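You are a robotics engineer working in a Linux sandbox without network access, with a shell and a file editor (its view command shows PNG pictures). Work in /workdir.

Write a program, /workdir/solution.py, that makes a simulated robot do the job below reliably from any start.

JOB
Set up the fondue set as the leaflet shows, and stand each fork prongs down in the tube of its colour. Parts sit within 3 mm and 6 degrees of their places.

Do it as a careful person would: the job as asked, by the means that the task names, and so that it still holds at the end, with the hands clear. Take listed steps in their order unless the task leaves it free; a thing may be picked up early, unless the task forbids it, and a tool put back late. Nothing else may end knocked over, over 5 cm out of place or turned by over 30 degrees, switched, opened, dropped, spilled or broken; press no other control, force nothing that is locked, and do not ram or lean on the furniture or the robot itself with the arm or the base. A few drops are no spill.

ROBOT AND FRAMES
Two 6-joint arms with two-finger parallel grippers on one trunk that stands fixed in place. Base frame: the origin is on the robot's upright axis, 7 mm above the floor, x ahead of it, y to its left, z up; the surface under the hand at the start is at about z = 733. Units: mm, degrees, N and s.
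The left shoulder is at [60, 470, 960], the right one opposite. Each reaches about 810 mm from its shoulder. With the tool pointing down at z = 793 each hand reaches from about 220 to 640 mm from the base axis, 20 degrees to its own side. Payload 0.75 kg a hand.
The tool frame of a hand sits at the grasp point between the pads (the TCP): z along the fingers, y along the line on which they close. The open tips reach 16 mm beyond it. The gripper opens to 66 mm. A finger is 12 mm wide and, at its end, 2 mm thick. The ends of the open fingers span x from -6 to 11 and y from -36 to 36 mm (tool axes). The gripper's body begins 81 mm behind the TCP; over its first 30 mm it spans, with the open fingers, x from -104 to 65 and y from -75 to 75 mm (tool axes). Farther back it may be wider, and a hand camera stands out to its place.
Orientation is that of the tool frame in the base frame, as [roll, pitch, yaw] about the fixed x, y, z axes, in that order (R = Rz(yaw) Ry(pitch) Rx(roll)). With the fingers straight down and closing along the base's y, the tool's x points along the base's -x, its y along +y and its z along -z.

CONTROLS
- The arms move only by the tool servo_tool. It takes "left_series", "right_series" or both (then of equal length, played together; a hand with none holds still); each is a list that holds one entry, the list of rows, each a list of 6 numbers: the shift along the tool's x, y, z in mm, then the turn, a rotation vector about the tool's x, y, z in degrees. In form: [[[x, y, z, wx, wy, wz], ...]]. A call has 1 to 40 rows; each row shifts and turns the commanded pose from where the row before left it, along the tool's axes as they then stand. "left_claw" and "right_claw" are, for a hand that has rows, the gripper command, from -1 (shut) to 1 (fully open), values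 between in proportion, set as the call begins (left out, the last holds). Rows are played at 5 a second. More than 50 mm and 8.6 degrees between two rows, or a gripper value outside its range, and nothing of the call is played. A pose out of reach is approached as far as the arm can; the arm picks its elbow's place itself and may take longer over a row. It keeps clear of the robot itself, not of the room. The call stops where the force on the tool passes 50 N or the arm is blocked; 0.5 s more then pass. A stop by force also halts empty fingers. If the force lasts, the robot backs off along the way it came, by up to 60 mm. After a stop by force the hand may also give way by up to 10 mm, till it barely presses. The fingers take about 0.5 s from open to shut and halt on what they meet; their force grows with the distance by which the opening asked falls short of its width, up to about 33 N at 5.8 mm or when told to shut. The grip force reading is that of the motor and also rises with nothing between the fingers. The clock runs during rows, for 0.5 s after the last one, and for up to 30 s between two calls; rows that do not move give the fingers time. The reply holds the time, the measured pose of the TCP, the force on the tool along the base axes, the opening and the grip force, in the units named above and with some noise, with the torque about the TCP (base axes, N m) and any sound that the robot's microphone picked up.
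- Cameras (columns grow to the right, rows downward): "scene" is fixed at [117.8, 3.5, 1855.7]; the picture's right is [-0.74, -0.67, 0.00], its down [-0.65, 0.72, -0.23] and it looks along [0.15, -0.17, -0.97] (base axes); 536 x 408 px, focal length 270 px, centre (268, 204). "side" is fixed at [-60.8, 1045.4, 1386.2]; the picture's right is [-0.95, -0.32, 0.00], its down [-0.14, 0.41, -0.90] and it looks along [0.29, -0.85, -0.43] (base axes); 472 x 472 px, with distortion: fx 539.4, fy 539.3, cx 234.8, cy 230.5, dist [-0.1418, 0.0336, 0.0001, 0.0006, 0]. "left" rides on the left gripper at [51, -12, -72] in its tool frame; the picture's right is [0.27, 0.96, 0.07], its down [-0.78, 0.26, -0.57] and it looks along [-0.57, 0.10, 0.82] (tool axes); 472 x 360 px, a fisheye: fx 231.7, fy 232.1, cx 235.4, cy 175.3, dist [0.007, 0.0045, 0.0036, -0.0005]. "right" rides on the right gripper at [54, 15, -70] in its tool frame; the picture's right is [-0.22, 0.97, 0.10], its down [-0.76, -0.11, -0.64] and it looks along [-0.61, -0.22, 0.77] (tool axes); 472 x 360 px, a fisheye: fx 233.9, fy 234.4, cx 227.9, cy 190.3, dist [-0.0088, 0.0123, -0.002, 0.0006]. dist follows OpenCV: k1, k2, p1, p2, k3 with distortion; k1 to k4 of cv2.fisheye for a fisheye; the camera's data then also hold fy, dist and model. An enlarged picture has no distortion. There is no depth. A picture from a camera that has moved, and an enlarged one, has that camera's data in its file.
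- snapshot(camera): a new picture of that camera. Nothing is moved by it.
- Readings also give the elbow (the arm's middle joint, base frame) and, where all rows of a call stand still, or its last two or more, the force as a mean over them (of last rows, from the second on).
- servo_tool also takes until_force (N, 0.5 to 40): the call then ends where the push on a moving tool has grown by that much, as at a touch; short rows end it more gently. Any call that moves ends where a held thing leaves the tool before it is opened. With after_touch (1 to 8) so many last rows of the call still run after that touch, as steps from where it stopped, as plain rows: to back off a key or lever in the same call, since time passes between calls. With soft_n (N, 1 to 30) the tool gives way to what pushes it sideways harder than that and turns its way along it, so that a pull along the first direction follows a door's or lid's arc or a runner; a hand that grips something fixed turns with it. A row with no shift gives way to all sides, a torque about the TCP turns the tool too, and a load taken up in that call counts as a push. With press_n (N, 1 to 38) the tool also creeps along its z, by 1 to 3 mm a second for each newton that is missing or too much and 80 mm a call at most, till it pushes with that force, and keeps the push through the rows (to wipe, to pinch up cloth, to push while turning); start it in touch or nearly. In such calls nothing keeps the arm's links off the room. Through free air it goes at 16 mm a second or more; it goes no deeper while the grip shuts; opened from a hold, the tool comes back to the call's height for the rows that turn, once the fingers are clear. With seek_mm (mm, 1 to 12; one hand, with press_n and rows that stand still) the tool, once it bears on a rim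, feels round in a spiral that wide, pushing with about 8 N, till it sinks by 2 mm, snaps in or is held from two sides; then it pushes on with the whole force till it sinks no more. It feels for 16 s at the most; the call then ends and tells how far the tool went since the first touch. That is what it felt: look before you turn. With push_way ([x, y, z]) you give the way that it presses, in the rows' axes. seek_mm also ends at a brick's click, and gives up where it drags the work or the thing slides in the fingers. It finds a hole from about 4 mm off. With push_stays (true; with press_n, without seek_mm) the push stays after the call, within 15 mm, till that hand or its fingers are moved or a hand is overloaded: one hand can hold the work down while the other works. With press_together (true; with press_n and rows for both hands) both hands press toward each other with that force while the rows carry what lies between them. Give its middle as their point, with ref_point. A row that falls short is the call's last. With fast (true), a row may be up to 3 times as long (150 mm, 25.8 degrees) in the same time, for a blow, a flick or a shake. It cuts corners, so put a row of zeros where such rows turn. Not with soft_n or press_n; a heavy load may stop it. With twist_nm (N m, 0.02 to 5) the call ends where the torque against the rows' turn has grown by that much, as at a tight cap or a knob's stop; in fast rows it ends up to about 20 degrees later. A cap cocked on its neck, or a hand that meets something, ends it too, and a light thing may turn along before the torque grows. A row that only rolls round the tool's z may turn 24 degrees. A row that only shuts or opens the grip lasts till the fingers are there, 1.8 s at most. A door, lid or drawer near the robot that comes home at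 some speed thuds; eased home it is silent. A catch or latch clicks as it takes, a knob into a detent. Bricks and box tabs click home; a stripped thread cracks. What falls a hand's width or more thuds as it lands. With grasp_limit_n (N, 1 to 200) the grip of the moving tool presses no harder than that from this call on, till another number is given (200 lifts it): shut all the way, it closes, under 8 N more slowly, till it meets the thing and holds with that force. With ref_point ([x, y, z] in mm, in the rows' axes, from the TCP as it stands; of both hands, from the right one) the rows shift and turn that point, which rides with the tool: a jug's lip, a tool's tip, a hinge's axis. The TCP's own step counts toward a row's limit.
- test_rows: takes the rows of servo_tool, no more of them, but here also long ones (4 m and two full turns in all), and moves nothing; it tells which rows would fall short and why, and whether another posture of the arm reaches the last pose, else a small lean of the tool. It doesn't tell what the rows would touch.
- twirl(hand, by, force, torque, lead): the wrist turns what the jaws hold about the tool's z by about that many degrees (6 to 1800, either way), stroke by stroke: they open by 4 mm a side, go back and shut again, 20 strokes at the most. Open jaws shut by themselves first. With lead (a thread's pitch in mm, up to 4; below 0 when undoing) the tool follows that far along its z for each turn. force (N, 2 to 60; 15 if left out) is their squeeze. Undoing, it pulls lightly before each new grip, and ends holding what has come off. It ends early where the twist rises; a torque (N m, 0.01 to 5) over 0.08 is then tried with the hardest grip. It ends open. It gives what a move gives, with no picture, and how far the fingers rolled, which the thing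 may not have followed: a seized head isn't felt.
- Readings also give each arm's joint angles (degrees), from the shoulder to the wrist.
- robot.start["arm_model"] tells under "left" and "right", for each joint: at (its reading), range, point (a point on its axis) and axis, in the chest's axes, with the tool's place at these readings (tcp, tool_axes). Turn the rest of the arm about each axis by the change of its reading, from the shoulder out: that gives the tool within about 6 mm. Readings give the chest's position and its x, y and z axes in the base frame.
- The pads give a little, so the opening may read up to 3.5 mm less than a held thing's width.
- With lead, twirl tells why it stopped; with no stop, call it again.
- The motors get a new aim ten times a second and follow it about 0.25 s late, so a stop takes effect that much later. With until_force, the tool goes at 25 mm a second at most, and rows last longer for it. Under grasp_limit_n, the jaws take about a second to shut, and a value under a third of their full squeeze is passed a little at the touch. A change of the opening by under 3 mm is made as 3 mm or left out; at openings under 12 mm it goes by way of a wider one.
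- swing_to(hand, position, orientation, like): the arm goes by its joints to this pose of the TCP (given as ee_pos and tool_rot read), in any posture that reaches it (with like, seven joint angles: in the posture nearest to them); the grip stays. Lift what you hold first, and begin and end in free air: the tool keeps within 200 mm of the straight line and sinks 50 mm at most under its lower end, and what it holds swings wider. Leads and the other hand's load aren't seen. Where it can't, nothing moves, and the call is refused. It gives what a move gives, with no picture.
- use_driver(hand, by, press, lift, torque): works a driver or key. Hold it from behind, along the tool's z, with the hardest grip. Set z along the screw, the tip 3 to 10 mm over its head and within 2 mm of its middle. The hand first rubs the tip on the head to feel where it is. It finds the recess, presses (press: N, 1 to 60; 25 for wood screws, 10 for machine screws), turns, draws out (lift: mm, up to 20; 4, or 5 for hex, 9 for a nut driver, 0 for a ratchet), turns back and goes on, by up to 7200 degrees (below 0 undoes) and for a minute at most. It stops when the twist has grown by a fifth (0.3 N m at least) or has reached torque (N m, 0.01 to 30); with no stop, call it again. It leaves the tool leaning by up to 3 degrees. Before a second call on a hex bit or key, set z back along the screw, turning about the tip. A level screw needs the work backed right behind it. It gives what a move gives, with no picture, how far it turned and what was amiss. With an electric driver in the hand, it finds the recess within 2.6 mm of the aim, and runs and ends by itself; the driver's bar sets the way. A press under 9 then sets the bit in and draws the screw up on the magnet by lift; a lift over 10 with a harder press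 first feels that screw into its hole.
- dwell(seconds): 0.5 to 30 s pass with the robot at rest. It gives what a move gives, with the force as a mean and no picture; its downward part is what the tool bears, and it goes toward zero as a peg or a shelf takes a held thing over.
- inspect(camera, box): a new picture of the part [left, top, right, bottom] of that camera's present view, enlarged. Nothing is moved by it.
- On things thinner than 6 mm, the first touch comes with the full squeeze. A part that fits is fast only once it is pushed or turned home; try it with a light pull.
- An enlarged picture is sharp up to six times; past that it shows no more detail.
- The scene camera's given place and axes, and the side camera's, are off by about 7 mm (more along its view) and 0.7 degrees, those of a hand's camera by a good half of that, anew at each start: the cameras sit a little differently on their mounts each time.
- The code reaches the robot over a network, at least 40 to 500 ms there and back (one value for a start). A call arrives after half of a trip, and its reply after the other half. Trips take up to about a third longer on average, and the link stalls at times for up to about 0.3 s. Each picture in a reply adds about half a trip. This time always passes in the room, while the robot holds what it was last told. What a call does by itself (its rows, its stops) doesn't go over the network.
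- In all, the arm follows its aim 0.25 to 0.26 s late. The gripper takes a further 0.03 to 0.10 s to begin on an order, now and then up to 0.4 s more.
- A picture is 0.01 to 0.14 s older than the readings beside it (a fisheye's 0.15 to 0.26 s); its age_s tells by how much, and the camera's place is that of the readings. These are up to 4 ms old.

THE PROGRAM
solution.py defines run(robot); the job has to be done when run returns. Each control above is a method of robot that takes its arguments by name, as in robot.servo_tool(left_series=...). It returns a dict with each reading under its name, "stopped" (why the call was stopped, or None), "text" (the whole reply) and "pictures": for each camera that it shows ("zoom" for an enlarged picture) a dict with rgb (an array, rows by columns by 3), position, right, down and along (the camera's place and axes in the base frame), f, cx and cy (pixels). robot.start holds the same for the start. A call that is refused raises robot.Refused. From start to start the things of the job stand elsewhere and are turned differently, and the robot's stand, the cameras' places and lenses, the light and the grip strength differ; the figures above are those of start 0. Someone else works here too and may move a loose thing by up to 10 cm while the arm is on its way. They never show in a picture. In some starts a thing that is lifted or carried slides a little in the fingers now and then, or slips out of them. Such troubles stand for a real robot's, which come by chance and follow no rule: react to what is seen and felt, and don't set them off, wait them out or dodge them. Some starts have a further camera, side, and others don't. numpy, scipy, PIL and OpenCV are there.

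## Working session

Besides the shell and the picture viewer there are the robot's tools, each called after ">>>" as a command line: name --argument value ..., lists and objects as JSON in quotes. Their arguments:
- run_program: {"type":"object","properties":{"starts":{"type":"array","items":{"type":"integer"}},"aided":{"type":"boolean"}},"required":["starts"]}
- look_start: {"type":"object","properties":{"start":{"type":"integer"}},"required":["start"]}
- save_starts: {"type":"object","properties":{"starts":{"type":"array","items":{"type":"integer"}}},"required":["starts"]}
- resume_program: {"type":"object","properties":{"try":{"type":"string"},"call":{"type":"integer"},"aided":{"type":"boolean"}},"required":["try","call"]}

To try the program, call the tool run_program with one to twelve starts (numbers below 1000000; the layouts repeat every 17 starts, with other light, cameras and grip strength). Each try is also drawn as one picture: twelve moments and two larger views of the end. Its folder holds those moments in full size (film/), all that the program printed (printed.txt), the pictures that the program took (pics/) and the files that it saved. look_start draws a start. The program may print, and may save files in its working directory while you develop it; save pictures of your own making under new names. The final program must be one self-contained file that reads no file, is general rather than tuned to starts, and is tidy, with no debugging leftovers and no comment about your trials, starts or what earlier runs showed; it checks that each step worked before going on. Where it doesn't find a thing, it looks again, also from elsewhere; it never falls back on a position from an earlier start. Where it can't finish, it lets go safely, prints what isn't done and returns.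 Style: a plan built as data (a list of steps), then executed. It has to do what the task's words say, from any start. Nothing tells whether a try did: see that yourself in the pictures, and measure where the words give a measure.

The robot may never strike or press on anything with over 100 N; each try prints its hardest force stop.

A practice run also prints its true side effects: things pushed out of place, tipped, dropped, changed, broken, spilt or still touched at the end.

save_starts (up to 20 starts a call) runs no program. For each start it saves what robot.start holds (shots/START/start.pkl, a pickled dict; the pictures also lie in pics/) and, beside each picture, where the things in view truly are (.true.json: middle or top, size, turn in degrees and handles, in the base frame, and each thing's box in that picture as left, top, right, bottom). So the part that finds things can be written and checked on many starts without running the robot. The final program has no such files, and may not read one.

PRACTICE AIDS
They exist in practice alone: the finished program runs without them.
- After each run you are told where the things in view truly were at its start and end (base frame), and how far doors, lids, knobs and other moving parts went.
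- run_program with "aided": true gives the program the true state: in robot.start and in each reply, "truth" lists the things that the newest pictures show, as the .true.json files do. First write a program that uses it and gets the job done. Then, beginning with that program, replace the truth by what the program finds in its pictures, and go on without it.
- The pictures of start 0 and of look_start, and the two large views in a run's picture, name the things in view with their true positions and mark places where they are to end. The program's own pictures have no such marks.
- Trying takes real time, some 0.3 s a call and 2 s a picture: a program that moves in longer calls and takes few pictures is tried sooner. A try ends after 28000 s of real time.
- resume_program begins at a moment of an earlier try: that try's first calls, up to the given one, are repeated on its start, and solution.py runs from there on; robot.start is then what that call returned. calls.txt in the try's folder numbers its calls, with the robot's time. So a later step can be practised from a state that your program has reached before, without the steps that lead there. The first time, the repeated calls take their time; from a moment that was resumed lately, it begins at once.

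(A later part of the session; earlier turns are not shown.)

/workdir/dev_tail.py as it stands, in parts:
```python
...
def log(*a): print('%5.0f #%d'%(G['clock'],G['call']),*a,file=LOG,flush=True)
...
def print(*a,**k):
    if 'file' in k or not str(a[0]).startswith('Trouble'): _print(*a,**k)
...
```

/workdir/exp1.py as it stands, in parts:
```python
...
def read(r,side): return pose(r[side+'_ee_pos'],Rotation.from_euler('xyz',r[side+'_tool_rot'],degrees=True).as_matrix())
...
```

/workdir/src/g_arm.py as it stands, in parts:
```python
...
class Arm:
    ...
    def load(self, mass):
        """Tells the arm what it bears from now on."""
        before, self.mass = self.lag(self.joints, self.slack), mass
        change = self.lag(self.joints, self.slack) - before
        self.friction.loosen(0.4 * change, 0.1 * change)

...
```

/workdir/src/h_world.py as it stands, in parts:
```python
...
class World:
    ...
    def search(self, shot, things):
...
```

>>> run_program --starts '[0,1,2,3,5,6,7,8,9]' --aided true

```text
start 0: the program ran to its end; ended at 1172 s after 757 calls; force stops 0; side effects: none; picture: runs/024_start0/film.png
truly, at the start (base frame, mm): slate slab middle [468.0, -141.0, 777.0], turned 60.0 degrees; burner cup middle [236.0, -132.0, 744.0], turned -96.0 degrees; fuel paste tin middle [240.0, -341.0, 747.0], turned -70.0 degrees; burner cover middle [274.0, 34.0, 741.0], turned 176.0 degrees; stove leg middle [264.0, -453.0, 783.0], turned -74.0 degrees; stove leg middle [243.0, -489.0, 783.0], turned 43.0 degrees; stove leg middle [221.0, -526.0, 783.0], turned 84.0 degrees; iron ring middle [460.0, 202.0, 748.0], turned 83.0 degrees; small caquelon middle [485.0, -463.0, 767.0], turned -136.0 degrees; long fork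 middle [279.0, 237.0, 739.0], turned -88.0 degrees; long fork middle [228.0, 217.0, 739.0], turned -88.0 degrees; long fork middle [347.0, 163.0, 739.0], turned -92.0 degrees; long fork middle [312.0, 220.0, 739.0], turned -95.0 degrees; wooden rest middle [464.0, 201.0, 739.0], turned -112.0 degrees; leg block middle [243.0, -489.0, 746.0], turned -120.0 degrees; leaflet middle [758.0, -66.0, 866.0], turned -94.0 degrees
truly, at the end (base frame, mm): slate slab middle [469.0, -141.0, 777.0], turned 60.0 degrees; burner cup middle [465.0, -199.0, 761.0], turned 44.0 degrees; fuel paste tin middle [446.0, -179.0, 768.0], turned -147.0 degrees; burner cover middle [472.0, -187.0, 780.0], turned 75.0 degrees; stove leg middle [446.0, -246.0, 795.0], turned -89.0 degrees; stove leg middle [389.0, -147.0, 795.0], turned 29.0 degrees; stove leg middle [503.0, -147.0, 795.0], turned 70.0 degrees; iron ring middle [447.0, -180.0, 833.0], turned 60.0 degrees; small caquelon middle [424.0, -211.0, 869.0], turned 54.0 degrees; long fork middle [467.0, -6.0, 853.0], turned -179.0 degrees; long fork middle [576.0, -79.0, 853.0], turned 167.0 degrees; long fork middle [502.0, -33.0, 853.0], turned 89.0 degrees; long fork middle [548.0, -59.0, 853.0], turned 161.0 degrees; leg block middle [244.0, -490.0, 746.0], turned -120.0 degrees
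The fondue set is set up.

start 1: the program ran to its end; ended at 1473 s after 917 calls; force stops 0; side effects: none; picture: runs/024_start1/film.png
truly, at the start (base frame, mm): slate slab middle [549.0, -80.0, 782.0], turned -78.0 degrees; burner cup middle [376.0, -150.0, 749.0], turned 120.0 degrees; fuel paste tin middle [356.0, -282.0, 752.0], turned 31.0 degrees; burner cover middle [338.0, -12.0, 746.0], turned -145.0 degrees; stove leg middle [388.0, -404.0, 788.0], turned 178.0 degrees; stove leg middle [376.0, -445.0, 788.0], turned -36.0 degrees; stove leg middle [364.0, -485.0, 788.0], turned 86.0 degrees; iron ring middle [573.0, 199.0, 753.0], turned 104.0 degrees; small caquelon middle [590.0, -385.0, 772.0], turned -138.0 degrees; long fork middle [286.0, 196.0, 744.0], turned 98.0 degrees; long fork middle [441.0, 258.0, 744.0], turned -76.0 degrees; long fork middle [324.0, 271.0, 744.0], turned -81.0 degrees; long fork middle [373.0, 223.0, 744.0], turned 89.0 degrees; leg block middle [376.0, -445.0, 751.0], turned -106.0 degrees; wooden rest middle [576.0, 196.0, 744.0], turned -86.0 degrees
truly, at the end (base frame, mm): slate slab middle [549.0, -81.0, 782.0], turned -77.0 degrees; burner cup middle [513.0, -35.0, 766.0], turned -94.0 degrees; fuel paste tin middle [541.0, -36.0, 773.0], turned -137.0 degrees; burner cover middle [516.0, -49.0, 785.0], turned -63.0 degrees; stove leg middle [519.0, -99.0, 800.0], turned -18.0 degrees; stove leg middle [494.0, 12.0, 800.0], turned -51.0 degrees; stove leg middle [604.0, -22.0, 800.0], turned 55.0 degrees; iron ring middle [539.0, -37.0, 838.0], turned 163.0 degrees; small caquelon middle [532.0, 2.0, 874.0], turned -78.0 degrees; long fork middle [632.0, -176.0, 858.0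], turned -148.0 degrees; long fork middle [506.0, -209.0, 858.0], turned -76.0 degrees; long fork middle [595.0, -191.0, 858.0], turned -87.0 degrees; long fork middle [556.0, -194.0, 858.0], turned -90.0 degrees; leg block middle [377.0, -445.0, 751.0], turned -108.0 degrees
Not done: stand the blue fork in its tube.

start 2: the program ran to its end; ended at 1562 s after 1104 calls; force stops 8, the hardest at 50 N; side effects: none; picture: runs/024_start2/film.png
truly, at the start (base frame, mm): slate slab middle [560.0, -86.0, 777.0], turned -77.0 degrees; burner cup middle [345.0, -143.0, 744.0], turned -177.0 degrees; fuel paste tin middle [405.0, -233.0, 747.0], turned -73.0 degrees; burner cover middle [353.0, 48.0, 741.0], turned -29.0 degrees; stove leg middle [435.0, -406.0, 783.0], turned -150.0 degrees; stove leg middle [425.0, -447.0, 783.0], turned -45.0 degrees; stove leg middle [415.0, -487.0, 783.0], turned 27.0 degrees; iron ring middle [544.0, 170.0, 748.0], turned -54.0 degrees; small caquelon middle [642.0, -370.0, 767.0], turned -102.0 degrees; long fork middle [326.0, 221.0, 739.0], turned 84.0 degrees; long fork middle [281.0, 134.0, 739.0], turned 90.0 degrees; long fork middle [374.0, 223.0, 739.0], turned 96.0 degrees; long fork middle [441.0, 231.0, 739.0], turned 79.0 degrees; leg block middle [425.0, -447.0, 746.0], turned -104.0 degrees; wooden rest middle [541.0, 173.0, 739.0], turned -89.0 degrees
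truly, at the end (base frame, mm): slate slab middle [560.0, -85.0, 777.0], turned -77.0 degrees; burner cup middle [523.0, -36.0, 761.0], turned -98.0 degrees; fuel paste tin middle [550.0, -40.0, 768.0], turned 0.0 degrees; burner cover middle [526.0, -53.0, 780.0], turned -63.0 degrees; stove leg middle [531.0, -104.0, 795.0], turned 0.0 degrees; stove leg middle [505.0, 7.0, 795.0], turned -47.0 degrees; stove leg middle [614.0, -26.0, 795.0], turned 13.0 degrees; iron ring middle [608.0, 179.0, 744.0], turned -53.0 degrees; small caquelon middle [642.0, -370.0, 767.0], turned -102.0 degrees; long fork middle [653.0, -182.0, 853.0], turned -121.0 degrees; long fork middle [524.0, -206.0, 853.0], turned 132.0 degrees; long fork middle [604.0, -194.0, 853.0], turned -91.0 degrees; long fork middle [564.0, -205.0, 853.0], turned -88.0 degrees
Not done: set the iron ring on the legs; set the caquelon on the ring.

start 3: the program ran to its end; ended at 1578 s after 1153 calls; force stops 1, the hardest at 52 N; side effects: none; picture: runs/024_start3/film.png
truly, at the start (base frame, mm): slate slab middle [547.0, -91.0, 776.0], turned 177.0 degrees; burner cup middle [296.0, -63.0, 743.0], turned 179.0 degrees; fuel paste tin middle [285.0, -183.0, 746.0], turned -112.0 degrees; burner cover middle [326.0, 72.0, 740.0], turned 14.0 degrees; stove leg middle [269.0, -297.0, 782.0], turned 29.0 degrees; stove leg middle [276.0, -338.0, 782.0], turned 55.0 degrees; stove leg middle [283.0, -379.0, 782.0], turned -73.0 degrees; iron ring middle [542.0, 241.0, 747.0], turned -71.0 degrees; small caquelon middle [504.0, -301.0, 766.0], turned -160.0 degrees; long fork middle [246.0, 277.0, 738.0], turned -93.0 degrees; long fork middle [316.0, 297.0, 738.0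], turned 88.0 degrees; long fork middle [403.0, 296.0, 738.0], turned 83.0 degrees; long fork middle [349.0, 297.0, 738.0], turned -95.0 degrees; wooden rest middle [538.0, 238.0, 738.0], turned -92.0 degrees; leg block middle [276.0, -338.0, 745.0], turned -81.0 degrees
truly, at the end (base frame, mm): slate slab middle [549.0, -97.0, 776.0], turned 177.0 degrees; burner cup middle [602.0, -73.0, 760.0], turned 162.0 degrees; fuel paste tin middle [594.0, -97.0, 769.0], turned 36.0 degrees; burner cover middle [596.0, -59.0, 774.0], turned 177.0 degrees; stove leg middle [652.0, -69.0, 794.0], turned 146.0 degrees; stove leg middle [538.0, -63.0, 794.0], turned 147.0 degrees; stove leg middle [590.0, -165.0, 794.0], turned -105.0 degrees; iron ring middle [620.0, 34.0, 755.0], turned 174.0 degrees; small caquelon middle [504.0, -301.0, 766.0], turned -160.0 degrees; long fork middle [434.0, -157.0, 852.0], turned 179.0 degrees; long fork middle [441.0, -20.0, 852.0], turned 176.0 degrees; long fork middle [434.0, -117.0, 852.0], turned 161.0 degrees; long fork middle [438.0, -64.0, 852.0], turned 174.0 degrees
Not done: set the iron ring on the legs; set the caquelon on the ring.

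start 5: the program ran to its end; ended at 1458 s after 911 calls; force stops 0; side effects: none; picture: runs/024_start5/film.png
truly, at the start (base frame, mm): slate slab middle [527.0, -100.0, 776.0], turned -85.0 degrees; burner cup middle [293.0, -116.0, 744.0], turned 173.0 degrees; fuel paste tin middle [357.0, -267.0, 747.0], turned -21.0 degrees; burner cover middle [324.0, 44.0, 740.0], turned 166.0 degrees; stove leg middle [356.0, -345.0, 782.0], turned -82.0 degrees; stove leg middle [327.0, -375.0, 782.0], turned -135.0 degrees; stove leg middle [298.0, -406.0, 782.0], turned -68.0 degrees; iron ring middle [562.0, 226.0, 747.0], turned -21.0 degrees; small caquelon middle [534.0, -416.0, 766.0], turned 102.0 degrees; long fork middle [428.0, 275.0, 739.0], turned -84.0 degrees; long fork middle [323.0, 244.0, 739.0], turned -100.0 degrees; long fork middle [369.0, 289.0, 739.0], turned -96.0 degrees; long fork middle [263.0, 251.0, 739.0], turned -107.0 degrees; wooden rest middle [559.0, 224.0, 739.0], turned -62.0 degrees; leg block middle [327.0, -375.0, 745.0], turned -133.0 degrees
truly, at the end (base frame, mm): slate slab middle [527.0, -100.0, 776.0], turned -85.0 degrees; burner cup middle [496.0, -51.0, 761.0], turned -101.0 degrees; fuel paste tin middle [523.0, -56.0, 768.0], turned 79.0 degrees; burner cover middle [498.0, -65.0, 779.0], turned -71.0 degrees; stove leg middle [495.0, -115.0, 794.0], turned 87.0 degrees; stove leg middle [485.0, -1.0, 794.0], turned -176.0 degrees; stove leg middle [589.0, -50.0, 794.0], turned 174.0 degrees; iron ring middle [524.0, -55.0, 832.0], turned 35.0 degrees; small caquelon middle [520.0, -17.0, 868.0], turned -85.0 degrees; long fork middle [597.0, -206.0, 852.0], turned -103.0 degrees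; long fork middle [466.0, -215.0, 852.0], turned 154.0 degrees; long fork middle [556.0, -215.0, 852.0], turned -95.0 degrees; long fork middle [516.0, -219.0, 852.0], turned 131.0 degrees
The fondue set is set up.

start 6: the program ran to its end; ended at 1562 s after 850 calls; force stops 0; side effects: none; picture: runs/024_start6/film.png
truly, at the start (base frame, mm): slate slab middle [547.0, -30.0, 781.0], turned -83.0 degrees; burner cup middle [344.0, -82.0, 749.0], turned 34.0 degrees; fuel paste tin middle [441.0, -241.0, 752.0], turned -77.0 degrees; burner cover middle [313.0, 98.0, 745.0], turned 12.0 degrees; stove leg middle [455.0, -372.0, 787.0], turned -111.0 degrees; stove leg middle [464.0, -413.0, 787.0], turned 32.0 degrees; stove leg middle [473.0, -454.0, 787.0], turned -16.0 degrees; iron ring middle [604.0, 241.0, 752.0], turned 108.0 degrees; small caquelon middle [628.0, -323.0, 771.0], turned -5.0 degrees; long fork middle [381.0, 231.0, 744.0], turned -90.0 degrees; long fork middle [338.0, 303.0, 744.0], turned 94.0 degrees; long fork middle [305.0, 322.0, 744.0], turned 93.0 degrees; long fork middle [438.0, 260.0, 744.0], turned -90.0 degrees; wooden rest middle [602.0, 244.0, 744.0], turned -94.0 degrees; leg block middle [464.0, -413.0, 750.0], turned -78.0 degrees
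truly, at the end (base frame, mm): slate slab middle [547.0, -30.0, 781.0], turned -83.0 degrees; burner cup middle [515.0, 19.0, 766.0], turned -98.0 degrees; fuel paste tin middle [541.0, 15.0, 773.0], turned -28.0 degrees; burner cover middle [515.0, 5.0, 784.0], turned -68.0 degrees; stove leg middle [607.0, 23.0, 799.0], turned 3.0 degrees; stove leg middle [501.0, 68.0, 799.0], turned 121.0 degrees; stove leg middle [516.0, -46.0, 799.0], turned -51.0 degrees; iron ring middle [542.0, 15.0, 837.0], turned 157.0 degrees; small caquelon middle [534.0, 54.0, 873.0], turned -82.0 degrees; long fork middle [629.0, -130.0, 857.0], turned -95.0 degrees; long fork middle [493.0, -147.0, 857.0], turned 142.0 degrees; long fork middle [587.0, -142.0, 857.0], turned 156.0 degrees; long fork middle [544.0, -143.0, 857.0], turned -81.0 degrees
Not done: stand a leg in its socket.

start 7: the program ran to its end; ended at 1559 s after 1025 calls; force stops 3, the hardest at 50 N; side effects: none; picture: runs/024_start7/film.png
truly, at the start (base frame, mm): slate slab middle [634.0, -161.0, 782.0], turned -107.0 degrees; burner cup middle [452.0, -151.0, 750.0], turned -100.0 degrees; fuel paste tin middle [441.0, -282.0, 753.0], turned -127.0 degrees; burner cover middle [443.0, -8.0, 746.0], turned 160.0 degrees; stove leg middle [404.0, -379.0, 788.0], turned -172.0 degrees; stove leg middle [421.0, -418.0, 788.0], turned -131.0 degrees; stove leg middle [438.0, -456.0, 788.0], turned -89.0 degrees; iron ring middle [656.0, 147.0, 753.0], turned 92.0 degrees; small caquelon middle [594.0, -505.0, 772.0], turned 93.0 degrees; long fork middle [456.0, 189.0, 745.0], turned -103.0 degrees; long fork middle [500.0, 160.0, 745.0], turned -94.0 degrees; long fork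 middle [534.0, 99.0, 745.0], turned -92.0 degrees; long fork middle [412.0, 184.0, 745.0], turned -91.0 degrees; leg block middle [421.0, -418.0, 751.0], turned -67.0 degrees
truly, at the end (base frame, mm): slate slab middle [634.0, -161.0, 782.0], turned -107.0 degrees; burner cup middle [625.0, -103.0, 767.0], turned -122.0 degrees; fuel paste tin middle [647.0, -118.0, 774.0], turned -87.0 degrees; burner cover middle [620.0, -117.0, 785.0], turned -91.0 degrees; stove leg middle [711.0, -138.0, 800.0], turned -60.0 degrees; stove leg middle [633.0, -54.0, 800.0], turned -52.0 degrees; stove leg middle [599.0, -163.0, 800.0], turned -11.0 degrees; iron ring middle [650.0, -122.0, 847.0], turned 13.0 degrees; small caquelon middle [594.0, -505.0, 772.0], turned 93.0 degrees; long fork middle [659.0, -286.0, 858.0], turned -107.0 degrees; long fork middle [540.0, -245.0, 858.0], turned 133.0 degrees; long fork middle [625.0, -272.0, 858.0], turned 134.0 degrees; long fork middle [583.0, -259.0, 858.0], turned 130.0 degrees
Not done: set the iron ring on the legs; set the caquelon on the ring.

start 8: the program ran to its end; ended at 1572 s after 1091 calls; force stops 2, the hardest at 50 N; side effects: none; picture: runs/024_start8/film.png
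truly, at the start (base frame, mm): slate slab middle [553.0, -72.0, 778.0], turned -84.0 degrees; burner cup middle [324.0, -60.0, 746.0], turned -71.0 degrees; fuel paste tin middle [343.0, -275.0, 749.0], turned 35.0 degrees; burner cover middle [381.0, 43.0, 742.0], turned 24.0 degrees; stove leg middle [350.0, -390.0, 784.0], turned -95.0 degrees; stove leg middle [340.0, -431.0, 784.0], turned 130.0 degrees; stove leg middle [329.0, -471.0, 784.0], turned -102.0 degrees; iron ring middle [564.0, 224.0, 749.0], turned 83.0 degrees; small caquelon middle [600.0, -397.0, 768.0], turned -7.0 degrees; long fork middle [276.0, 312.0, 741.0], turned 97.0 degrees; long fork middle [322.0, 255.0, 741.0], turned 93.0 degrees; long fork middle [380.0, 244.0, 741.0], turned 86.0 degrees; long fork middle [433.0, 269.0, 741.0], turned 76.0 degrees; leg block middle [340.0, -431.0, 747.0], turned -105.0 degrees
truly, at the end (base frame, mm): slate slab middle [554.0, -72.0, 778.0], turned -84.0 degrees; burner cup middle [523.0, -23.0, 763.0], turned -101.0 degrees; fuel paste tin middle [550.0, -28.0, 770.0], turned 101.0 degrees; burner cover middle [525.0, -39.0, 781.0], turned -69.0 degrees; stove leg middle [522.0, -88.0, 796.0], turned -135.0 degrees; stove leg middle [510.0, 26.0, 796.0], turned 122.0 degrees; stove leg middle [614.0, -20.0, 797.0], turned -147.0 degrees; iron ring middle [562.0, 226.0, 749.0], turned 84.0 degrees; small caquelon middle [600.0, -397.0, 768.0], turned -7.0 degrees; long fork middle [636.0, -179.0, 854.0], turned -111.0 degrees; long fork middle [506.0, -195.0, 854.0], turned 53.0 degrees; long fork middle [589.0, -187.0, 854.0], turned -94.0 degrees; long fork middle [541.0, -190.0, 854.0], turned 145.0 degrees; leg block middle [342.0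, -432.0, 747.0], turned -103.0 degrees
Not done: stand a leg in its socket; set the iron ring on the legs; set the caquelon on the ring.

start 9: the program ran to its end; ended at 1123 s after 782 calls; force stops 0; side effects: none; picture: runs/024_start9/film.png
truly, at the start (base frame, mm): slate slab middle [534.0, -162.0, 774.0], turned -38.0 degrees; burner cup middle [326.0, -186.0, 742.0], turned 163.0 degrees; fuel paste tin middle [277.0, -350.0, 745.0], turned -77.0 degrees; burner cover middle [322.0, -28.0, 738.0], turned -7.0 degrees; stove leg middle [299.0, -434.0, 780.0], turned 160.0 degrees; stove leg middle [289.0, -475.0, 780.0], turned -79.0 degrees; stove leg middle [280.0, -516.0, 780.0], turned 171.0 degrees; iron ring middle [575.0, 72.0, 745.0], turned 78.0 degrees; small caquelon middle [549.0, -533.0, 764.0], turned 73.0 degrees; long fork middle [338.0, 198.0, 737.0], turned -82.0 degrees; long fork middle [424.0, 104.0, 737.0], turned 88.0 degrees; long fork middle [376.0, 202.0, 737.0], turned 100.0 degrees; long fork middle [273.0, 189.0, 737.0], turned -90.0 degrees; wooden rest middle [572.0, 72.0, 737.0], turned -95.0 degrees; leg block middle [289.0, -475.0, 743.0], turned -103.0 degrees
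truly, at the end (base frame, mm): slate slab middle [534.0, -162.0, 774.0], turned -38.0 degrees; burner cup middle [477.0, -150.0, 759.0], turned -54.0 degrees; fuel paste tin middle [498.0, -134.0, 766.0], turned 46.0 degrees; burner cover middle [488.0, -159.0, 777.0], turned -23.0 degrees; stove leg middle [433.0, -125.0, 792.0], turned -90.0 degrees; stove leg middle [523.0, -196.0, 792.0], turned 89.0 degrees; stove leg middle [539.0, -82.0, 792.0], turned 26.0 degrees; iron ring middle [498.0, -135.0, 830.0], turned -38.0 degrees; small caquelon middle [469.0, -110.0, 866.0], turned -39.0 degrees; long fork middle [667.0, -181.0, 850.0], turned -112.0 degrees; long fork middle [585.0, -283.0, 850.0], turned -96.0 degrees; long fork middle [640.0, -212.0, 850.0], turned -95.0 degrees; long fork middle [613.0, -249.0, 850.0], turned -96.0 degrees; leg block middle [289.0, -475.0, 743.0], turned -103.0 degrees
The fondue set is set up.
```

```bash
cd /workdir; cat > lg.sh <<'E'
#!/bin/bash
# short view of the logs of a run
for d in runs/$1_start*; do echo "== $d: $(grep END $d/log.txt)"; grep -E 'TROUBLE|SOUND|Error|NOT FOUND' $d/log.txt | sed -E 's/^ *[0-9]+ //; s/TROUBLE (the )?//; s/ was stopped \(stopped in/ stop/; s/\((left|right) hand\): the//; s/\(the readings.*//' | cut -c1-80 | head -${2:-12} | tr '\n' ';'; echo; grep -o -E '[a-z]+\*? [0-9./]+ MOVED [0-9. ]+' $d/log.txt | awk '$4>3||/\*/{printf "%s %s/%s; ",$1,$4,$5}' | cut -c1-200; grep DONE $d/log.txt | sed -E 's/.*DONE (burner |fuel |stove |iron )?(...).*error ([0-9.]+).*/\2 \3/' | tr '\n' ' '; echo; done
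E
./lg.sh 024 30
```

```text
== runs/024_start0:  1168 #757 END real 1101

cup 0.24 tin 0.36 cov 0.34 leg 0.16 leg 0.04 leg 0.10 rin 0.32 caq 0.21 red 0.49 yel 0.40 gre 0.14 blu 0.18 
== runs/024_start1:  1456 #917 END real 1267
#340 left arm stop row 8  held thing left the tool; the commanded pose is now th;#401 caquelon isn't where it was;#551 fingers didn't close on the blue fork;#843 right arm finds no free way;#844 right arm stop row 9  held thing left the tool; the commanded pose is now t;#856 find blue fork NOT FOUND;#861 find blue fork NOT FOUND;#867 find blue fork NOT FOUND;#873 find blue fork NOT FOUND;#879 find blue fork NOT FOUND;#885 there is no way to grip the blue fork and to put it in its place;#897 there is no way to grip the blue fork and to put it in its place;#907 there is no way to grip the blue fork and to put it in its place;
cup 0.40 tin 0.36 cov 0.49 leg 0.14 leg 0.19 leg 0.14 rin 0.27 caq 0.29 blu 0.80 gre 0.28 yel 0.24 red 0.25 
== runs/024_start2:  1560 #1104 END real 1378
#60 slab isn't where it was;#452 left arm stop row 8  held thing left the tool; the commanded pose is now th;#501 left arm stop row 3  force on the tool passed its limit at 50 N ;#503 left arm stop row 5  force on the tool passed its limit at 50 N ;#541 left arm stop row 7  held thing left the tool; the commanded pose is now th;#577 left arm stop row 2  force on the tool passed its limit at 50 N ;#579 left arm stop row 5  force on the tool passed its limit at 50 N ;#651 left arm stop row 2  force on the tool passed its limit at 50 N ;#653 left arm stop row 5  force on the tool passed its limit at 50 N ;#762 left arm stop row 2  force on the tool passed its limit at 50 N ;#764 left arm stop row 6  force on the tool passed its limit at 50 N ;
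rest 7.1/3.1; 
cup 0.35 tin 0.91 tin 0.52 cov 0.45 leg 0.04 leg 0.09 leg 0.04 leg 0.05 blu 0.18 gre 0.27 yel 0.28 red 0.14 
== runs/024_start3:  1577 #1153 END real 1390
#23 slab isn't where it was;#419 stove leg doesn't sit in the hand as it should;#425 right arm stop row 8  force on the tool passed its limit at 52 N ;#449 stove leg isn't where it was;#465 stove leg isn't where it was;#580 right arm stop row 17  held thing left the tool; the commanded pose is now ;#643 right arm stop row 24  held thing left the tool; the commanded pose is now ;#657 find iron ring NOT FOUND;#662 find iron ring NOT FOUND;#668 find iron ring NOT FOUND;#674 find iron ring NOT FOUND;#680 find iron ring NOT FOUND;#686 find iron ring NOT FOUND;#692 find iron ring NOT FOUND;#692 iron ring is nowhere to be seen;#706 find iron ring NOT FOUND;#711 find iron ring NOT FOUND;#717 find iron ring NOT FOUND;#723 find iron ring NOT FOUND;#729 find iron ring NOT FOUND;#735 find iron ring NOT FOUND;#741 find iron ring NOT FOUND;#741 iron ring is nowhere to be seen;#755 find iron ring NOT FOUND;#760 find iron ring NOT FOUND;#766 find iron ring NOT FOUND;#772 find iron ring NOT FOUND;#778 find iron ring NOT FOUND;#784 find iron ring NOT FOUND;#790 find iron ring NOT FOUND;
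slab 3.5/0.3; 
cup 0.69 tin 0.74 tin 0.10 cov 0.53 leg 0.05 leg 0.09 leg 0.65 red 0.26 yel 0.45 gre 0.15 blu 0.13 
== runs/024_start5:  1454 #911 END real 1279

rest 4.4/2.1; 
cup 0.31 tin 0.25 cov 0.22 leg 0.12 leg 0.13 leg 0.19 rin 0.25 caq 0.42 blu 0.16 gre 0.28 yel 0.34 red 0.20 
== runs/024_start6:  1555 #850 END real 1280

cove* 2.3/0.1; 
cup 0.45 tin 0.51 cov 0.48 leg 0.12 cov 0.53 leg 0.10 leg 0.07 rin 0.16 caq 0.46 blu 0.15 gre 0.32 yel 0.18 red 0.16 
== runs/024_start7:  1556 #1025 END real 1347
#396 left arm stop row 8  force on the tool passed its limit at 50 N ;#440 left arm stop row 2  force on the tool passed its limit at 50 N ;#578 right arm stop row 2  force on the tool passed its limit at 50 N ;#578 iron ring can't be put down the way it is held;#578 iron ring can't be put down the way it is held;#578 iron ring can't be put down the way it is held;#599 find iron ring NOT FOUND;#604 find iron ring NOT FOUND;#610 find iron ring NOT FOUND;#616 find iron ring NOT FOUND;#622 find iron ring NOT FOUND;#628 find iron ring NOT FOUND;#634 find iron ring NOT FOUND;#634 iron ring is nowhere to be seen;#650 find iron ring NOT FOUND;#655 find iron ring NOT FOUND;#661 find iron ring NOT FOUND;#667 find iron ring NOT FOUND;#673 find iron ring NOT FOUND;#679 find iron ring NOT FOUND;#685 find iron ring NOT FOUND;#685 iron ring is nowhere to be seen;#700 find iron ring NOT FOUND;#781 find iron ring NOT FOUND;#854 find iron ring NOT FOUND;#946 find iron ring NOT FOUND;#1025 find iron ring NOT FOUND;
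cup 0.29 tin 0.53 cov 0.51 leg 0.06 leg 0.01 leg 0.03 rin 1.05 blu 0.23 gre 0.15 yel 0.14 red 0.27 
== runs/024_start8:  1570 #1091 END real 1423
#491 left arm stop row 3  force on the tool passed its limit at 50 N ;#493 left arm stop row 5  force on the tool passed its limit at 50 N ;#535 right arm stop row 9  held thing left the tool; the commanded pose is now t;#548 there is no way to grip the stove leg and to put it in its place;#558 there is no way to grip the stove leg and to put it in its place;#568 there is no way to grip the stove leg and to put it in its place;#578 there is no way to grip the stove leg and to put it in its place;#1021 SOUND heard: thud;#1028 red fork didn't stay in its place;
cup 0.28 tin 0.32 cov 0.82 cov 0.97 cov 0.86 leg 0.34 leg 0.04 leg 0.15 blu 0.34 gre 0.53 yel 0.17 red 0.43 
== runs/024_start9:  1121 #782 END real 1097
#375 caquelon isn't where it was;
cup 0.30 tin 0.37 cov 0.29 leg 0.19 leg 0.16 leg 0.05 rin 0.26 caq 0.56 blu 0.22 gre 0.17 yel 0.13 red 0.26 
```

```bash
cd /workdir && cat > show.sh <<'E'
#!/bin/bash
# show.sh RUN START FROM TO [exclude-regex] [width]
awk -v a=$3 -v b=$4 '{n=substr($2,2)+0; if(n>=a&&n<=b)print}' runs/$1_start$2/log.txt | grep -v -E "${5:-creep|hover}" | sed -E 's/^ *[0-9]+ //; s/ +/ /g; s/\[ /[/g; s/ \]/]/g; s/belief-true/b-t/; s/score //' | cut -c1-${6:-130}
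E
chmod +x show.sh; ./show.sh 024 2 436 452; echo; ./show.sh 024 2 464 506 'creep|hover|pic' 330
```

```text
#443 survey slab 0.61/2488, leaf 0.67/1665, caqu 0.67/1316, ring 0.74/1122, rest 0.66/670, bloc 0.63/534, cove* 0.66/694, cup* 0.6
#443 MOVE iron ring left cost 3.9 grasp 63 final real 553
#444 travel left err [0.7 0.1 1.2] q [-26 33 103 -64 29 100] open 44.2
#445 pic 67 iron ring 0.79 len 251 d [0.3 -1.5 -1. -0.2 0.1 0.2] 
#445 iron ring tilt 0.1 true [-253. 42. 14.5] yaw 23 tilt 0 b-t [-0.2 -1.4 -0.2]
#448 pic 68 iron ring 0.80 len 491 d [-0.4 0.4 -0.7 -0. -0.1 -0.1] 
#448 iron ring tilt 0.1 true [-253. 42. 14.5] yaw 23 tilt 0 b-t [-0.3 -1.4 -0.5]
#450 sink [-0.6 0.1 0.7]
#451 grip 0 -> 27.4 32.9
#452 STOPPED clock: 624.2 left_ee_pos: [481.2, 162.6, 807.7] left_tool_rot: [178.0, 39.8, 107.1] left_wrist_force: [-6.6, 2.2, -0.
#452 TROUBLE the left arm was stopped (stopped in row 8 (left hand): the held thing left the tool; the commanded pose is now the m

#464 travel left err [0.7 -0.5 2.1] q [-23 39 93 -58 38 100] open 44.6
#465 iron ring tilt 0.2 true [-252.4 71.6 14.5] yaw 16 tilt 0 b-t [-0.8 -1.7 -0.]
#469 iron ring tilt 0.2 true [-252.4 71.6 14.5] yaw 16 tilt 0 b-t [-0.8 -1.7 0.]
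#472 sink [-0.4 -0. 0.2]
#473 grip 0 -> 26.7 33.2
#474 straight err [-1.5 0.6 -7.8] 1.3 open 26.7
#476 iron ring tilt 1.2 true [-252.3 67.5 49.5] yaw 15 tilt 1 b-t [-1.1 -1.4 1.]
#477 travel left err [-1.8 -0.8 0.8] q [-41 54 48 -38 56 68] open 26.7
#479 iron ring tilt 0.7 true [-44.6 -2. 133.5] yaw 0 tilt 1 b-t [-0.5 -0.3 0.6]
#484 iron ring tilt 0.7 true [-43.9 0.9 114.5] yaw 0 tilt 1 b-t [-0.9 -0.8 0.6]
#496 sink [2.6 -3.7 8.1]
#501 STOPPED clock: 693.1 left_ee_pos: [486.1, -32.5, 847.1] left_tool_rot: [180.0, 40.0, 86.9] left_wrist_force: [-4.7, 3.0, -1.9] left_moment: [-0.2, 0.03, 0.19] left_opening: 26.7 left_grip_force: 32.5 left_joint angles: [40.8, 56.2, 0.0, 48.7, 38.5, 54.8, -69.4] left_elbow: [274.0, 285.1, 1077.0] right_ee_pos: [225.6, -690.6
#501 TROUBLE the left arm was stopped (stopped in row 3 (left hand): the force on the tool passed its limit at 50 N (the readings are from after the stop); the commanded pose is now the measured one)
#502 straight err [-2.1 2.3 -21.7] 1.9 open 26.7
#503 STOPPED clock: 696.5 left_ee_pos: [484.5, -27.1, 855.4] left_tool_rot: [-177.9, 38.6, 88.5] left_wrist_force: [-22.2, 19.9, -2.2] left_moment: [-0.21, -0.09, 0.22] left_opening: 26.7 left_grip_force: 31.9 left_joint angles: [40.6, 55.5, 0.0, 47.8, 36.9, 57.7, -66.7] left_elbow: [273.0, 286.9, 1081.1] right_ee_pos: [225.7, -
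#503 TROUBLE the left arm was stopped (stopped in row 5 (left hand): the force on the tool passed its limit at 50 N (the readings are from after the stop); the commanded pose is now the measured one)
#504 travel left err [-4.9 3.9 -15.] q [-23 42 94 -60 35 103] open 26.4
#506 iron ring tilt 1.8 true [-256.6 66.4 22.5] yaw 15 tilt 2 b-t [-1.9 -0.9 0.8]
```

```bash
cd /workdir && python - <<'E'
import re,glob,pickle,numpy as np
np.set_printoptions(precision=1,suppress=True,linewidth=200)
for f in sorted(glob.glob('runs/024*/log.txt')):
    L=open(f).read().split('\n'); mv=''; tr=''
    for i,l in enumerate(L):
        if 'MOVE ' in l: mv=' '.join(l.split()[3:10])
        if 'travel' in l: tr=re.search(r'q \[.*?\]',l)[0]
        if 'STOPPED' in l and 'force on' in L[i+1]:
            side='left' if 'left arm' in L[i+1] else 'right'
            g=lambda k:(re.search(side+'_'+k+r': (\[.*?\])',l) or [0,''])[1]
            print(f[9:15],l.split()[1],mv,'|',g('wrist_force'),g('joint angles') or tr,'| prev:',' '.join(L[i-1].split()[2:9]))
E
./show.sh 024 2 484 500 'pic'
```

```text
start2 #501 iron ring left cost 4.2 grasp 45 | [-4.7, 3.0, -1.9] [40.8, 56.2, 0.0, 48.7, 38.5, 54.8, -69.4] | prev: creep err [ -1.7 1.4 -10.3] 1.1
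start2 #503 iron ring left cost 4.2 grasp 45 | [-22.2, 19.9, -2.2] [40.6, 55.5, 0.0, 47.8, 36.9, 57.7, -66.7] | prev: straight err [ -2.1 2.3 -21.7] 1.9
start2 #577 iron ring left cost 4.4 grasp 99 | [5.4, -5.7, -1.8] [45.1, 56.3, 0.0, 44.3, 26.4, 51.4, -47.5] | prev: creep err [-0.8 0.5 -4.8] 0.9 sl
start2 #579 iron ring left cost 4.4 grasp 99 | [-23.2, 22.2, -3.6] [44.5, 55.6, 0.0, 43.9, 24.8, 55.2, -44.8] | prev: straight err [ -1.1 1.9 -13.5] 1.5
start2 #651 iron ring left cost 2.4 grasp 44 | [-7.1, 5.7, -0.6] [41.0, 55.6, 0.0, 50.2, 38.1, 53.2, 108.6] | prev: creep err [-0.2 -0.1 -6.7] 0.6 sl
start2 #653 iron ring left cost 2.4 grasp 44 | [-19.9, 16.5, -1.0] [40.1, 54.5, 0.0, 50.0, 36.3, 57.6, 111.6] | prev: straight err [ -1.7 1.9 -16.7] 1.6
start2 #762 iron ring left cost 2.3 grasp 45 | [-8.0, 6.5, -2.2] [41.2, 56.6, 0.0, 46.4, 37.0, 56.6, -68.8] | prev: creep err [-0.2 0.5 -5.4] 1.3 sl
start2 #764 iron ring left cost 2.3 grasp 45 | [-22.4, 18.6, -1.3] [39.9, 55.6, 0.0, 46.2, 35.5, 60.9, -66.3] | prev: straight err [ -1.1 1.4 -12.8] 1.3
start3 #425 stove leg right cost 0.6 grasp 6 |  q [  0  23 111  27  71  33] | prev: creep err [10.5 -1.5 12.8] 1.8 sl
start7 #396 iron ring left cost 10.8 grasp 27 | [-7.1, 5.4, -1.2] [30.6, 51.1, 0.0, 64.9, 39.5, 48.8, -72.4] | prev: iron ring tilt 1.7 true [-302. -72.5
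start7 #440 iron ring left cost 10.8 grasp 25 | [-15.1, 7.5, -0.1] [26.1, 58.7, 0.0, 54.1, 24.4, 53.2, 120.2] | prev: iron ring tilt 2.9 true [-303. -75.9
start7 #578 iron ring right cost 1.1 grasp 72 |  q [ 28  49  51  29  58 -58] | prev: iron ring tilt 6.6 true [-43.5 5.5
start8 #491 iron ring left cost 2.8 grasp 153 | [-18.6, 26.4, -2.4] [54.6, 57.7, 0.0, 44.9, -17.6, 40.8, 20.9] | prev: creep err [ 1.1 0.1 -4.3] 2.3
start8 #493 iron ring left cost 2.8 grasp 153 | [-19.0, 27.8, -2.1] [53.9, 56.2, 0.0, 44.8, -14.9, 44.8, 17.8] | prev: straight err [ -0.4 -0.7 -14.3] 1.2
#484 iron ring tilt 0.7 true [-43.9 0.9 114.5] yaw 0 tilt 1 b-t [-0.9 -0.8 0.6]
#485 creep err [2.8 -1.5 5.5] 0.1 sl 0+0--+ open 26.7
#486 creep err [1.2 -1.3 2.7] 0.6 sl 0+00+- open 26.7
#487 creep err [1.2 -1.2 2.5] 0.6 sl 0+0++- open 26.7
#488 creep err [0.4 0.1 0.4] 1.1 sl 000++- open 26.7
#489 creep err [0.4 -0.3 0.2] 1.1 sl 000-0+ open 26.7
#490 creep err [0.8 -0.2 1.3] 1.0 sl 000--- open 26.7
#491 creep err [0.6 -1.7 3.2] 0.8 sl 0+0-0+ open 26.7
#492 creep err [-0.5 -0.7 -1.8] 1.4 sl 0+0++- open 26.7
#492 hover 11.5 [-0.5 -0.7 9.7]
#493 creep err [-0.3 -0.5 -0.1] 1.6 sl 0+0--+ open 26.7
#494 creep err [0.7 -1.4 1.1] 1.5 sl 0+0--+ open 26.7
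#495 creep err [0.5 -1.6 3.1] 1.7 sl 000++- open 26.7
#496 creep err [2.6 -3.7 8.6] 1.1 sl 00+--+ open 26.7
#496 sink [2.6 -3.7 8.1]
#497 creep err [-0.4 -1.1 -6.8] 0.5 sl 0-+--+ open 26.7
#498 creep err [-1.4 0. -9.1] 0.9 sl 0-0++- open 26.7
#499 creep err [-1.5 2.1 -10.9] 1.2 sl 0-0+0- open 26.7
#500 creep err [-1.7 1.4 -10.3] 1.1 sl 0-0--+ open 26.7
```

```bash
cd /workdir && python - <<'E'
import pickle,numpy as np
np.set_printoptions(precision=2,suppress=True,linewidth=200)
M=pickle.load(open('runs/024_start2/moves.pkl','rb'))
k=[i for i,m in enumerate(M) if m['held']=='iron ring']
for m in M[k[0]-2:k[0]+27]: print(m['held'][:4],m['rows'],'q',m['q'][1:3],'want',(m['goal']-m['q0'])[:5],'got',(m['q']-m['q0'])[1:3],'lag',(m['cmd']-m['q'])[:5])
E
grep -B1 -A1 '#578' runs/024_start7/log.txt | head -3 | cut -c1-100; cat fric.py | head -30
```

```text
 1 q [44.02 93.35] want [ 0.    0.    0.   -0.49  0.17] got [ 0.01 -0.04] lag [-0.03 -1.29 -0.16 -0.79  0.24]
 2 q [44.63 93.41] want [ 0.    0.62  0.   -1.33 -0.18] got [0.6  0.06] lag [-0.01 -0.21 -0.26 -0.36 -0.16]
iron 8 q [39.65 93.81] want [ 0.   -6.06  0.81  5.87  2.45] got [-5.05  0.41] lag [ 0.   -3.76  0.08 -1.07 -0.15]
iron 17 q [53.72 48.33] want [-18.1   14.55 -46.39  20.45  19.15] got [ 14.18 -45.64] lag [-0.12 -0.95 -0.86 -0.54 -0.39]
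iron 8 q [54.96 47.74] want [ 0.    1.5   0.    0.11 -1.24] got [ 1.29 -0.63] lag [-0.02 -0.95 -0.27 -0.47 -0.6 ]
iron 5 q [55.63 47.4 ] want [0.   0.58 0.   0.56 0.54] got [ 0.67 -0.35] lag [ 0.   -1.11 -0.55  0.01 -0.05]
iron 2 q [56.04 47.13] want [0.   0.2  0.   0.9  0.54] got [ 0.41 -0.26] lag [ 0.01 -1.27 -0.63 -0.38 -0.24]
iron 2 q [56.06 47.03] want [ 0.    0.39  0.   -0.15 -0.29] got [ 0.2  -0.36] lag [-0.02 -0.95 -0.53 -0.61 -0.24]
iron 5 q [56.3  46.93] want [0.   0.34 0.   0.11 0.63] got [ 0.25 -0.11] lag [-0.   -0.98 -0.79 -0.2   0.01]
iron 2 q [56.3  46.98] want [0.   0.15 0.   0.18 0.26] got [-0.01  0.05] lag [-0.   -0.89 -0.95 -0.1   0.2 ]
iron 2 q [56.35 46.99] want [0.   0.   0.   0.29 0.4 ] got [0.05 0.01] lag [ 0.04 -2.48 -0.9  -0.39  0.14]
iron 1 q [56.44 46.79] want [ 0.    0.    0.   -0.2  -0.01] got [ 0.09 -0.2 ] lag [-0.01 -2.52 -0.69 -0.82 -0.39]
iron 1 q [56.3  46.83] want [ 0.    0.    0.   -0.18 -0.02] got [-0.14  0.04] lag [ 0.02 -2.29 -0.94 -0.9  -0.19]
iron 1 q [56.37 46.66] want [ 0.    0.18  0.   -0.18 -0.  ] got [ 0.07 -0.17] lag [-0.01 -0.89 -0.73 -0.51 -0.12]
iron 2 q [56.82 46.44] want [0.   0.19 0.   0.31 0.12] got [ 0.45 -0.22] lag [-0.01 -1.21 -0.68 -0.11 -0.23]
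iron 2 q [57.29 46.31] want [ 0.    0.44  0.   -0.02 -0.46] got [ 0.47 -0.13] lag [ 0.02 -1.07 -0.76 -0.66 -0.6 ]
iron 2 q [57.85 45.62] want [ 0.    0.33  0.   -0.1  -0.39] got [ 0.56 -0.7 ] lag [ 0.02 -1.28 -0.2  -0.84 -0.76]
iron 1 q [57.83 45.21] want [0.   0.   0.   0.19 0.15] got [-0.01 -0.41] lag [-0.01 -2.46 -0.49 -0.22 -0.45]
iron 5 q [57.8  45.22] want [ 0.    0.    1.33 -0.7  -1.46] got [-0.04  0.01] lag [-0.04 -2.44  0.76 -0.38 -0.89]
iron 5 q [56.13 48.47] want [ 0.   -2.5   3.58 -0.2  -1.43] got [-1.66  3.25] lag [ 0.03 -4.72 -0.24 -0.18 -0.13]
iron 5 q [56.21 48.5 ] want [ 0.   -0.72  0.    0.7   0.43] got [0.07 0.03] lag [ 0.01 -5.26 -0.71  0.2   0.09]
iron 5 q [56.17 48.63] want [ 0.   -0.81  0.    0.4   0.06] got [-0.04  0.12] lag [ 0.01 -5.63 -0.8  -0.23 -0.14]
iron 6 q [56.16 48.62] want [ 0.   -0.82  0.   -0.3  -0.2 ] got [-0. -0.] lag [ 0.   -5.98 -0.67 -0.63 -0.33]
iron 5 q [56.02 47.26] want [-0.   -1.97 -1.63  1.38  2.82] got [-0.19 -1.42] lag [ 0.07 -7.22 -1.25 -0.45  0.31]
iron 17 q [42.44 94.39] want [ 17.7  -14.52  46.64 -24.84 -22.76] got [-13.08  46.58] lag [ 0.21 -4.45 -0.36 -2.36  0.71]
iron 6 q [42.41 94.41] want [-1.66  0.    0.    1.58 -4.44] got [ 0.03 -0.08] lag [-0.02 -5.98 -0.67 -1.86  0.73]
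iron 1 q [42.45 94.36] want [ 0.    0.    0.   -0.03  0.06] got [ 0.04 -0.06] lag [ 0.1  -5.99 -0.69 -2.42  0.91]
iron 1 q [42.43 94.42] want [ 0.    0.    0.   -0.09  0.03] got [-0.02  0.06] lag [ 0.14 -5.93 -0.81 -1.93  1.15]
iron 1 q [42.44 94.36] want [0.   0.   0.   0.33 0.12] got [ 0.02 -0.06] lag [ 0.1  -5.97 -0.69 -1.64  1.11]
  823 #577    iron ring tilt 6.6 true [-43.5   5.5 118.5] yaw 120 tilt 7 belief-true [-0.1 -0.9 -0.5
  824 #578 STOPPED clock: 824.5 left_ee_pos: [223.3, 672.5, 1104.9] left_tool_rot: [168.5, 0.6, -131
  824 #578 TROUBLE the right arm was stopped (stopped in row 2 (right hand): the force on the tool p
import pickle,sys,glob
exec(open('src/a_geo.py').read()); exec(open('exp_head.py').read().split('def run')[0])
from scipy.optimize import least_squares
np.set_printoptions(precision=2,suppress=True,linewidth=200)
def fine(r,side):
    q=joints(r,side); t=read(r,side); return ik(t,side) if ik(t,side) is not None else q
def plot(series,w=520,h=230):
    im=np.full((h,w,3),255,'u1'); 
    for (x,y),c in zip(series,[(255,0,0),(0,150,0),(0,0,255),(200,0,200),(0,160,200),(120,120,0),(0,0,0),(120,120,120)]):
        P=np.c_[np.array(x)*(w-10)+5,h/2-np.array(y)*h/2].astype(int); cv2.polylines(im,[P],False,c,1,cv2.LINE_AA)
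        for p in P: cv2.circle(im,tuple(p.tolist()),1,c,-1)
    cv2.line(im,(0,h//2),(w,h//2),(180,180,180)); cv2.rectangle(im,(0,0),(w-1,h-1),(0,0,0)); return im
if __name__=='__main__':
    D=pickle.load(open('runs/009_start7/log.pkl','rb')); L=D['log']; n=len(L)//4
    for k in(1,2):
      print('posture',L[k*n]['cmd']['right'])
      q0=fine(L[k*n+3]['r'],'right'); c0=L[k*n+3]['cmd']['right']
      for e in L[k*n:(k+1)*n]:
        q=fine(e['r'],'right'); print('%-5s'%e['tag'],'cmd',e['cmd']['right']-c0,'q',q-q0,'lag',e['cmd']['right']-q)
    print(np.array([joints(e['r'],'right')-fine(e['r'],'right') for e in L]).mean(0),np.array([joints(e['r'],'right')-fine(e['r'],'right') for e in L]).std(0))
```

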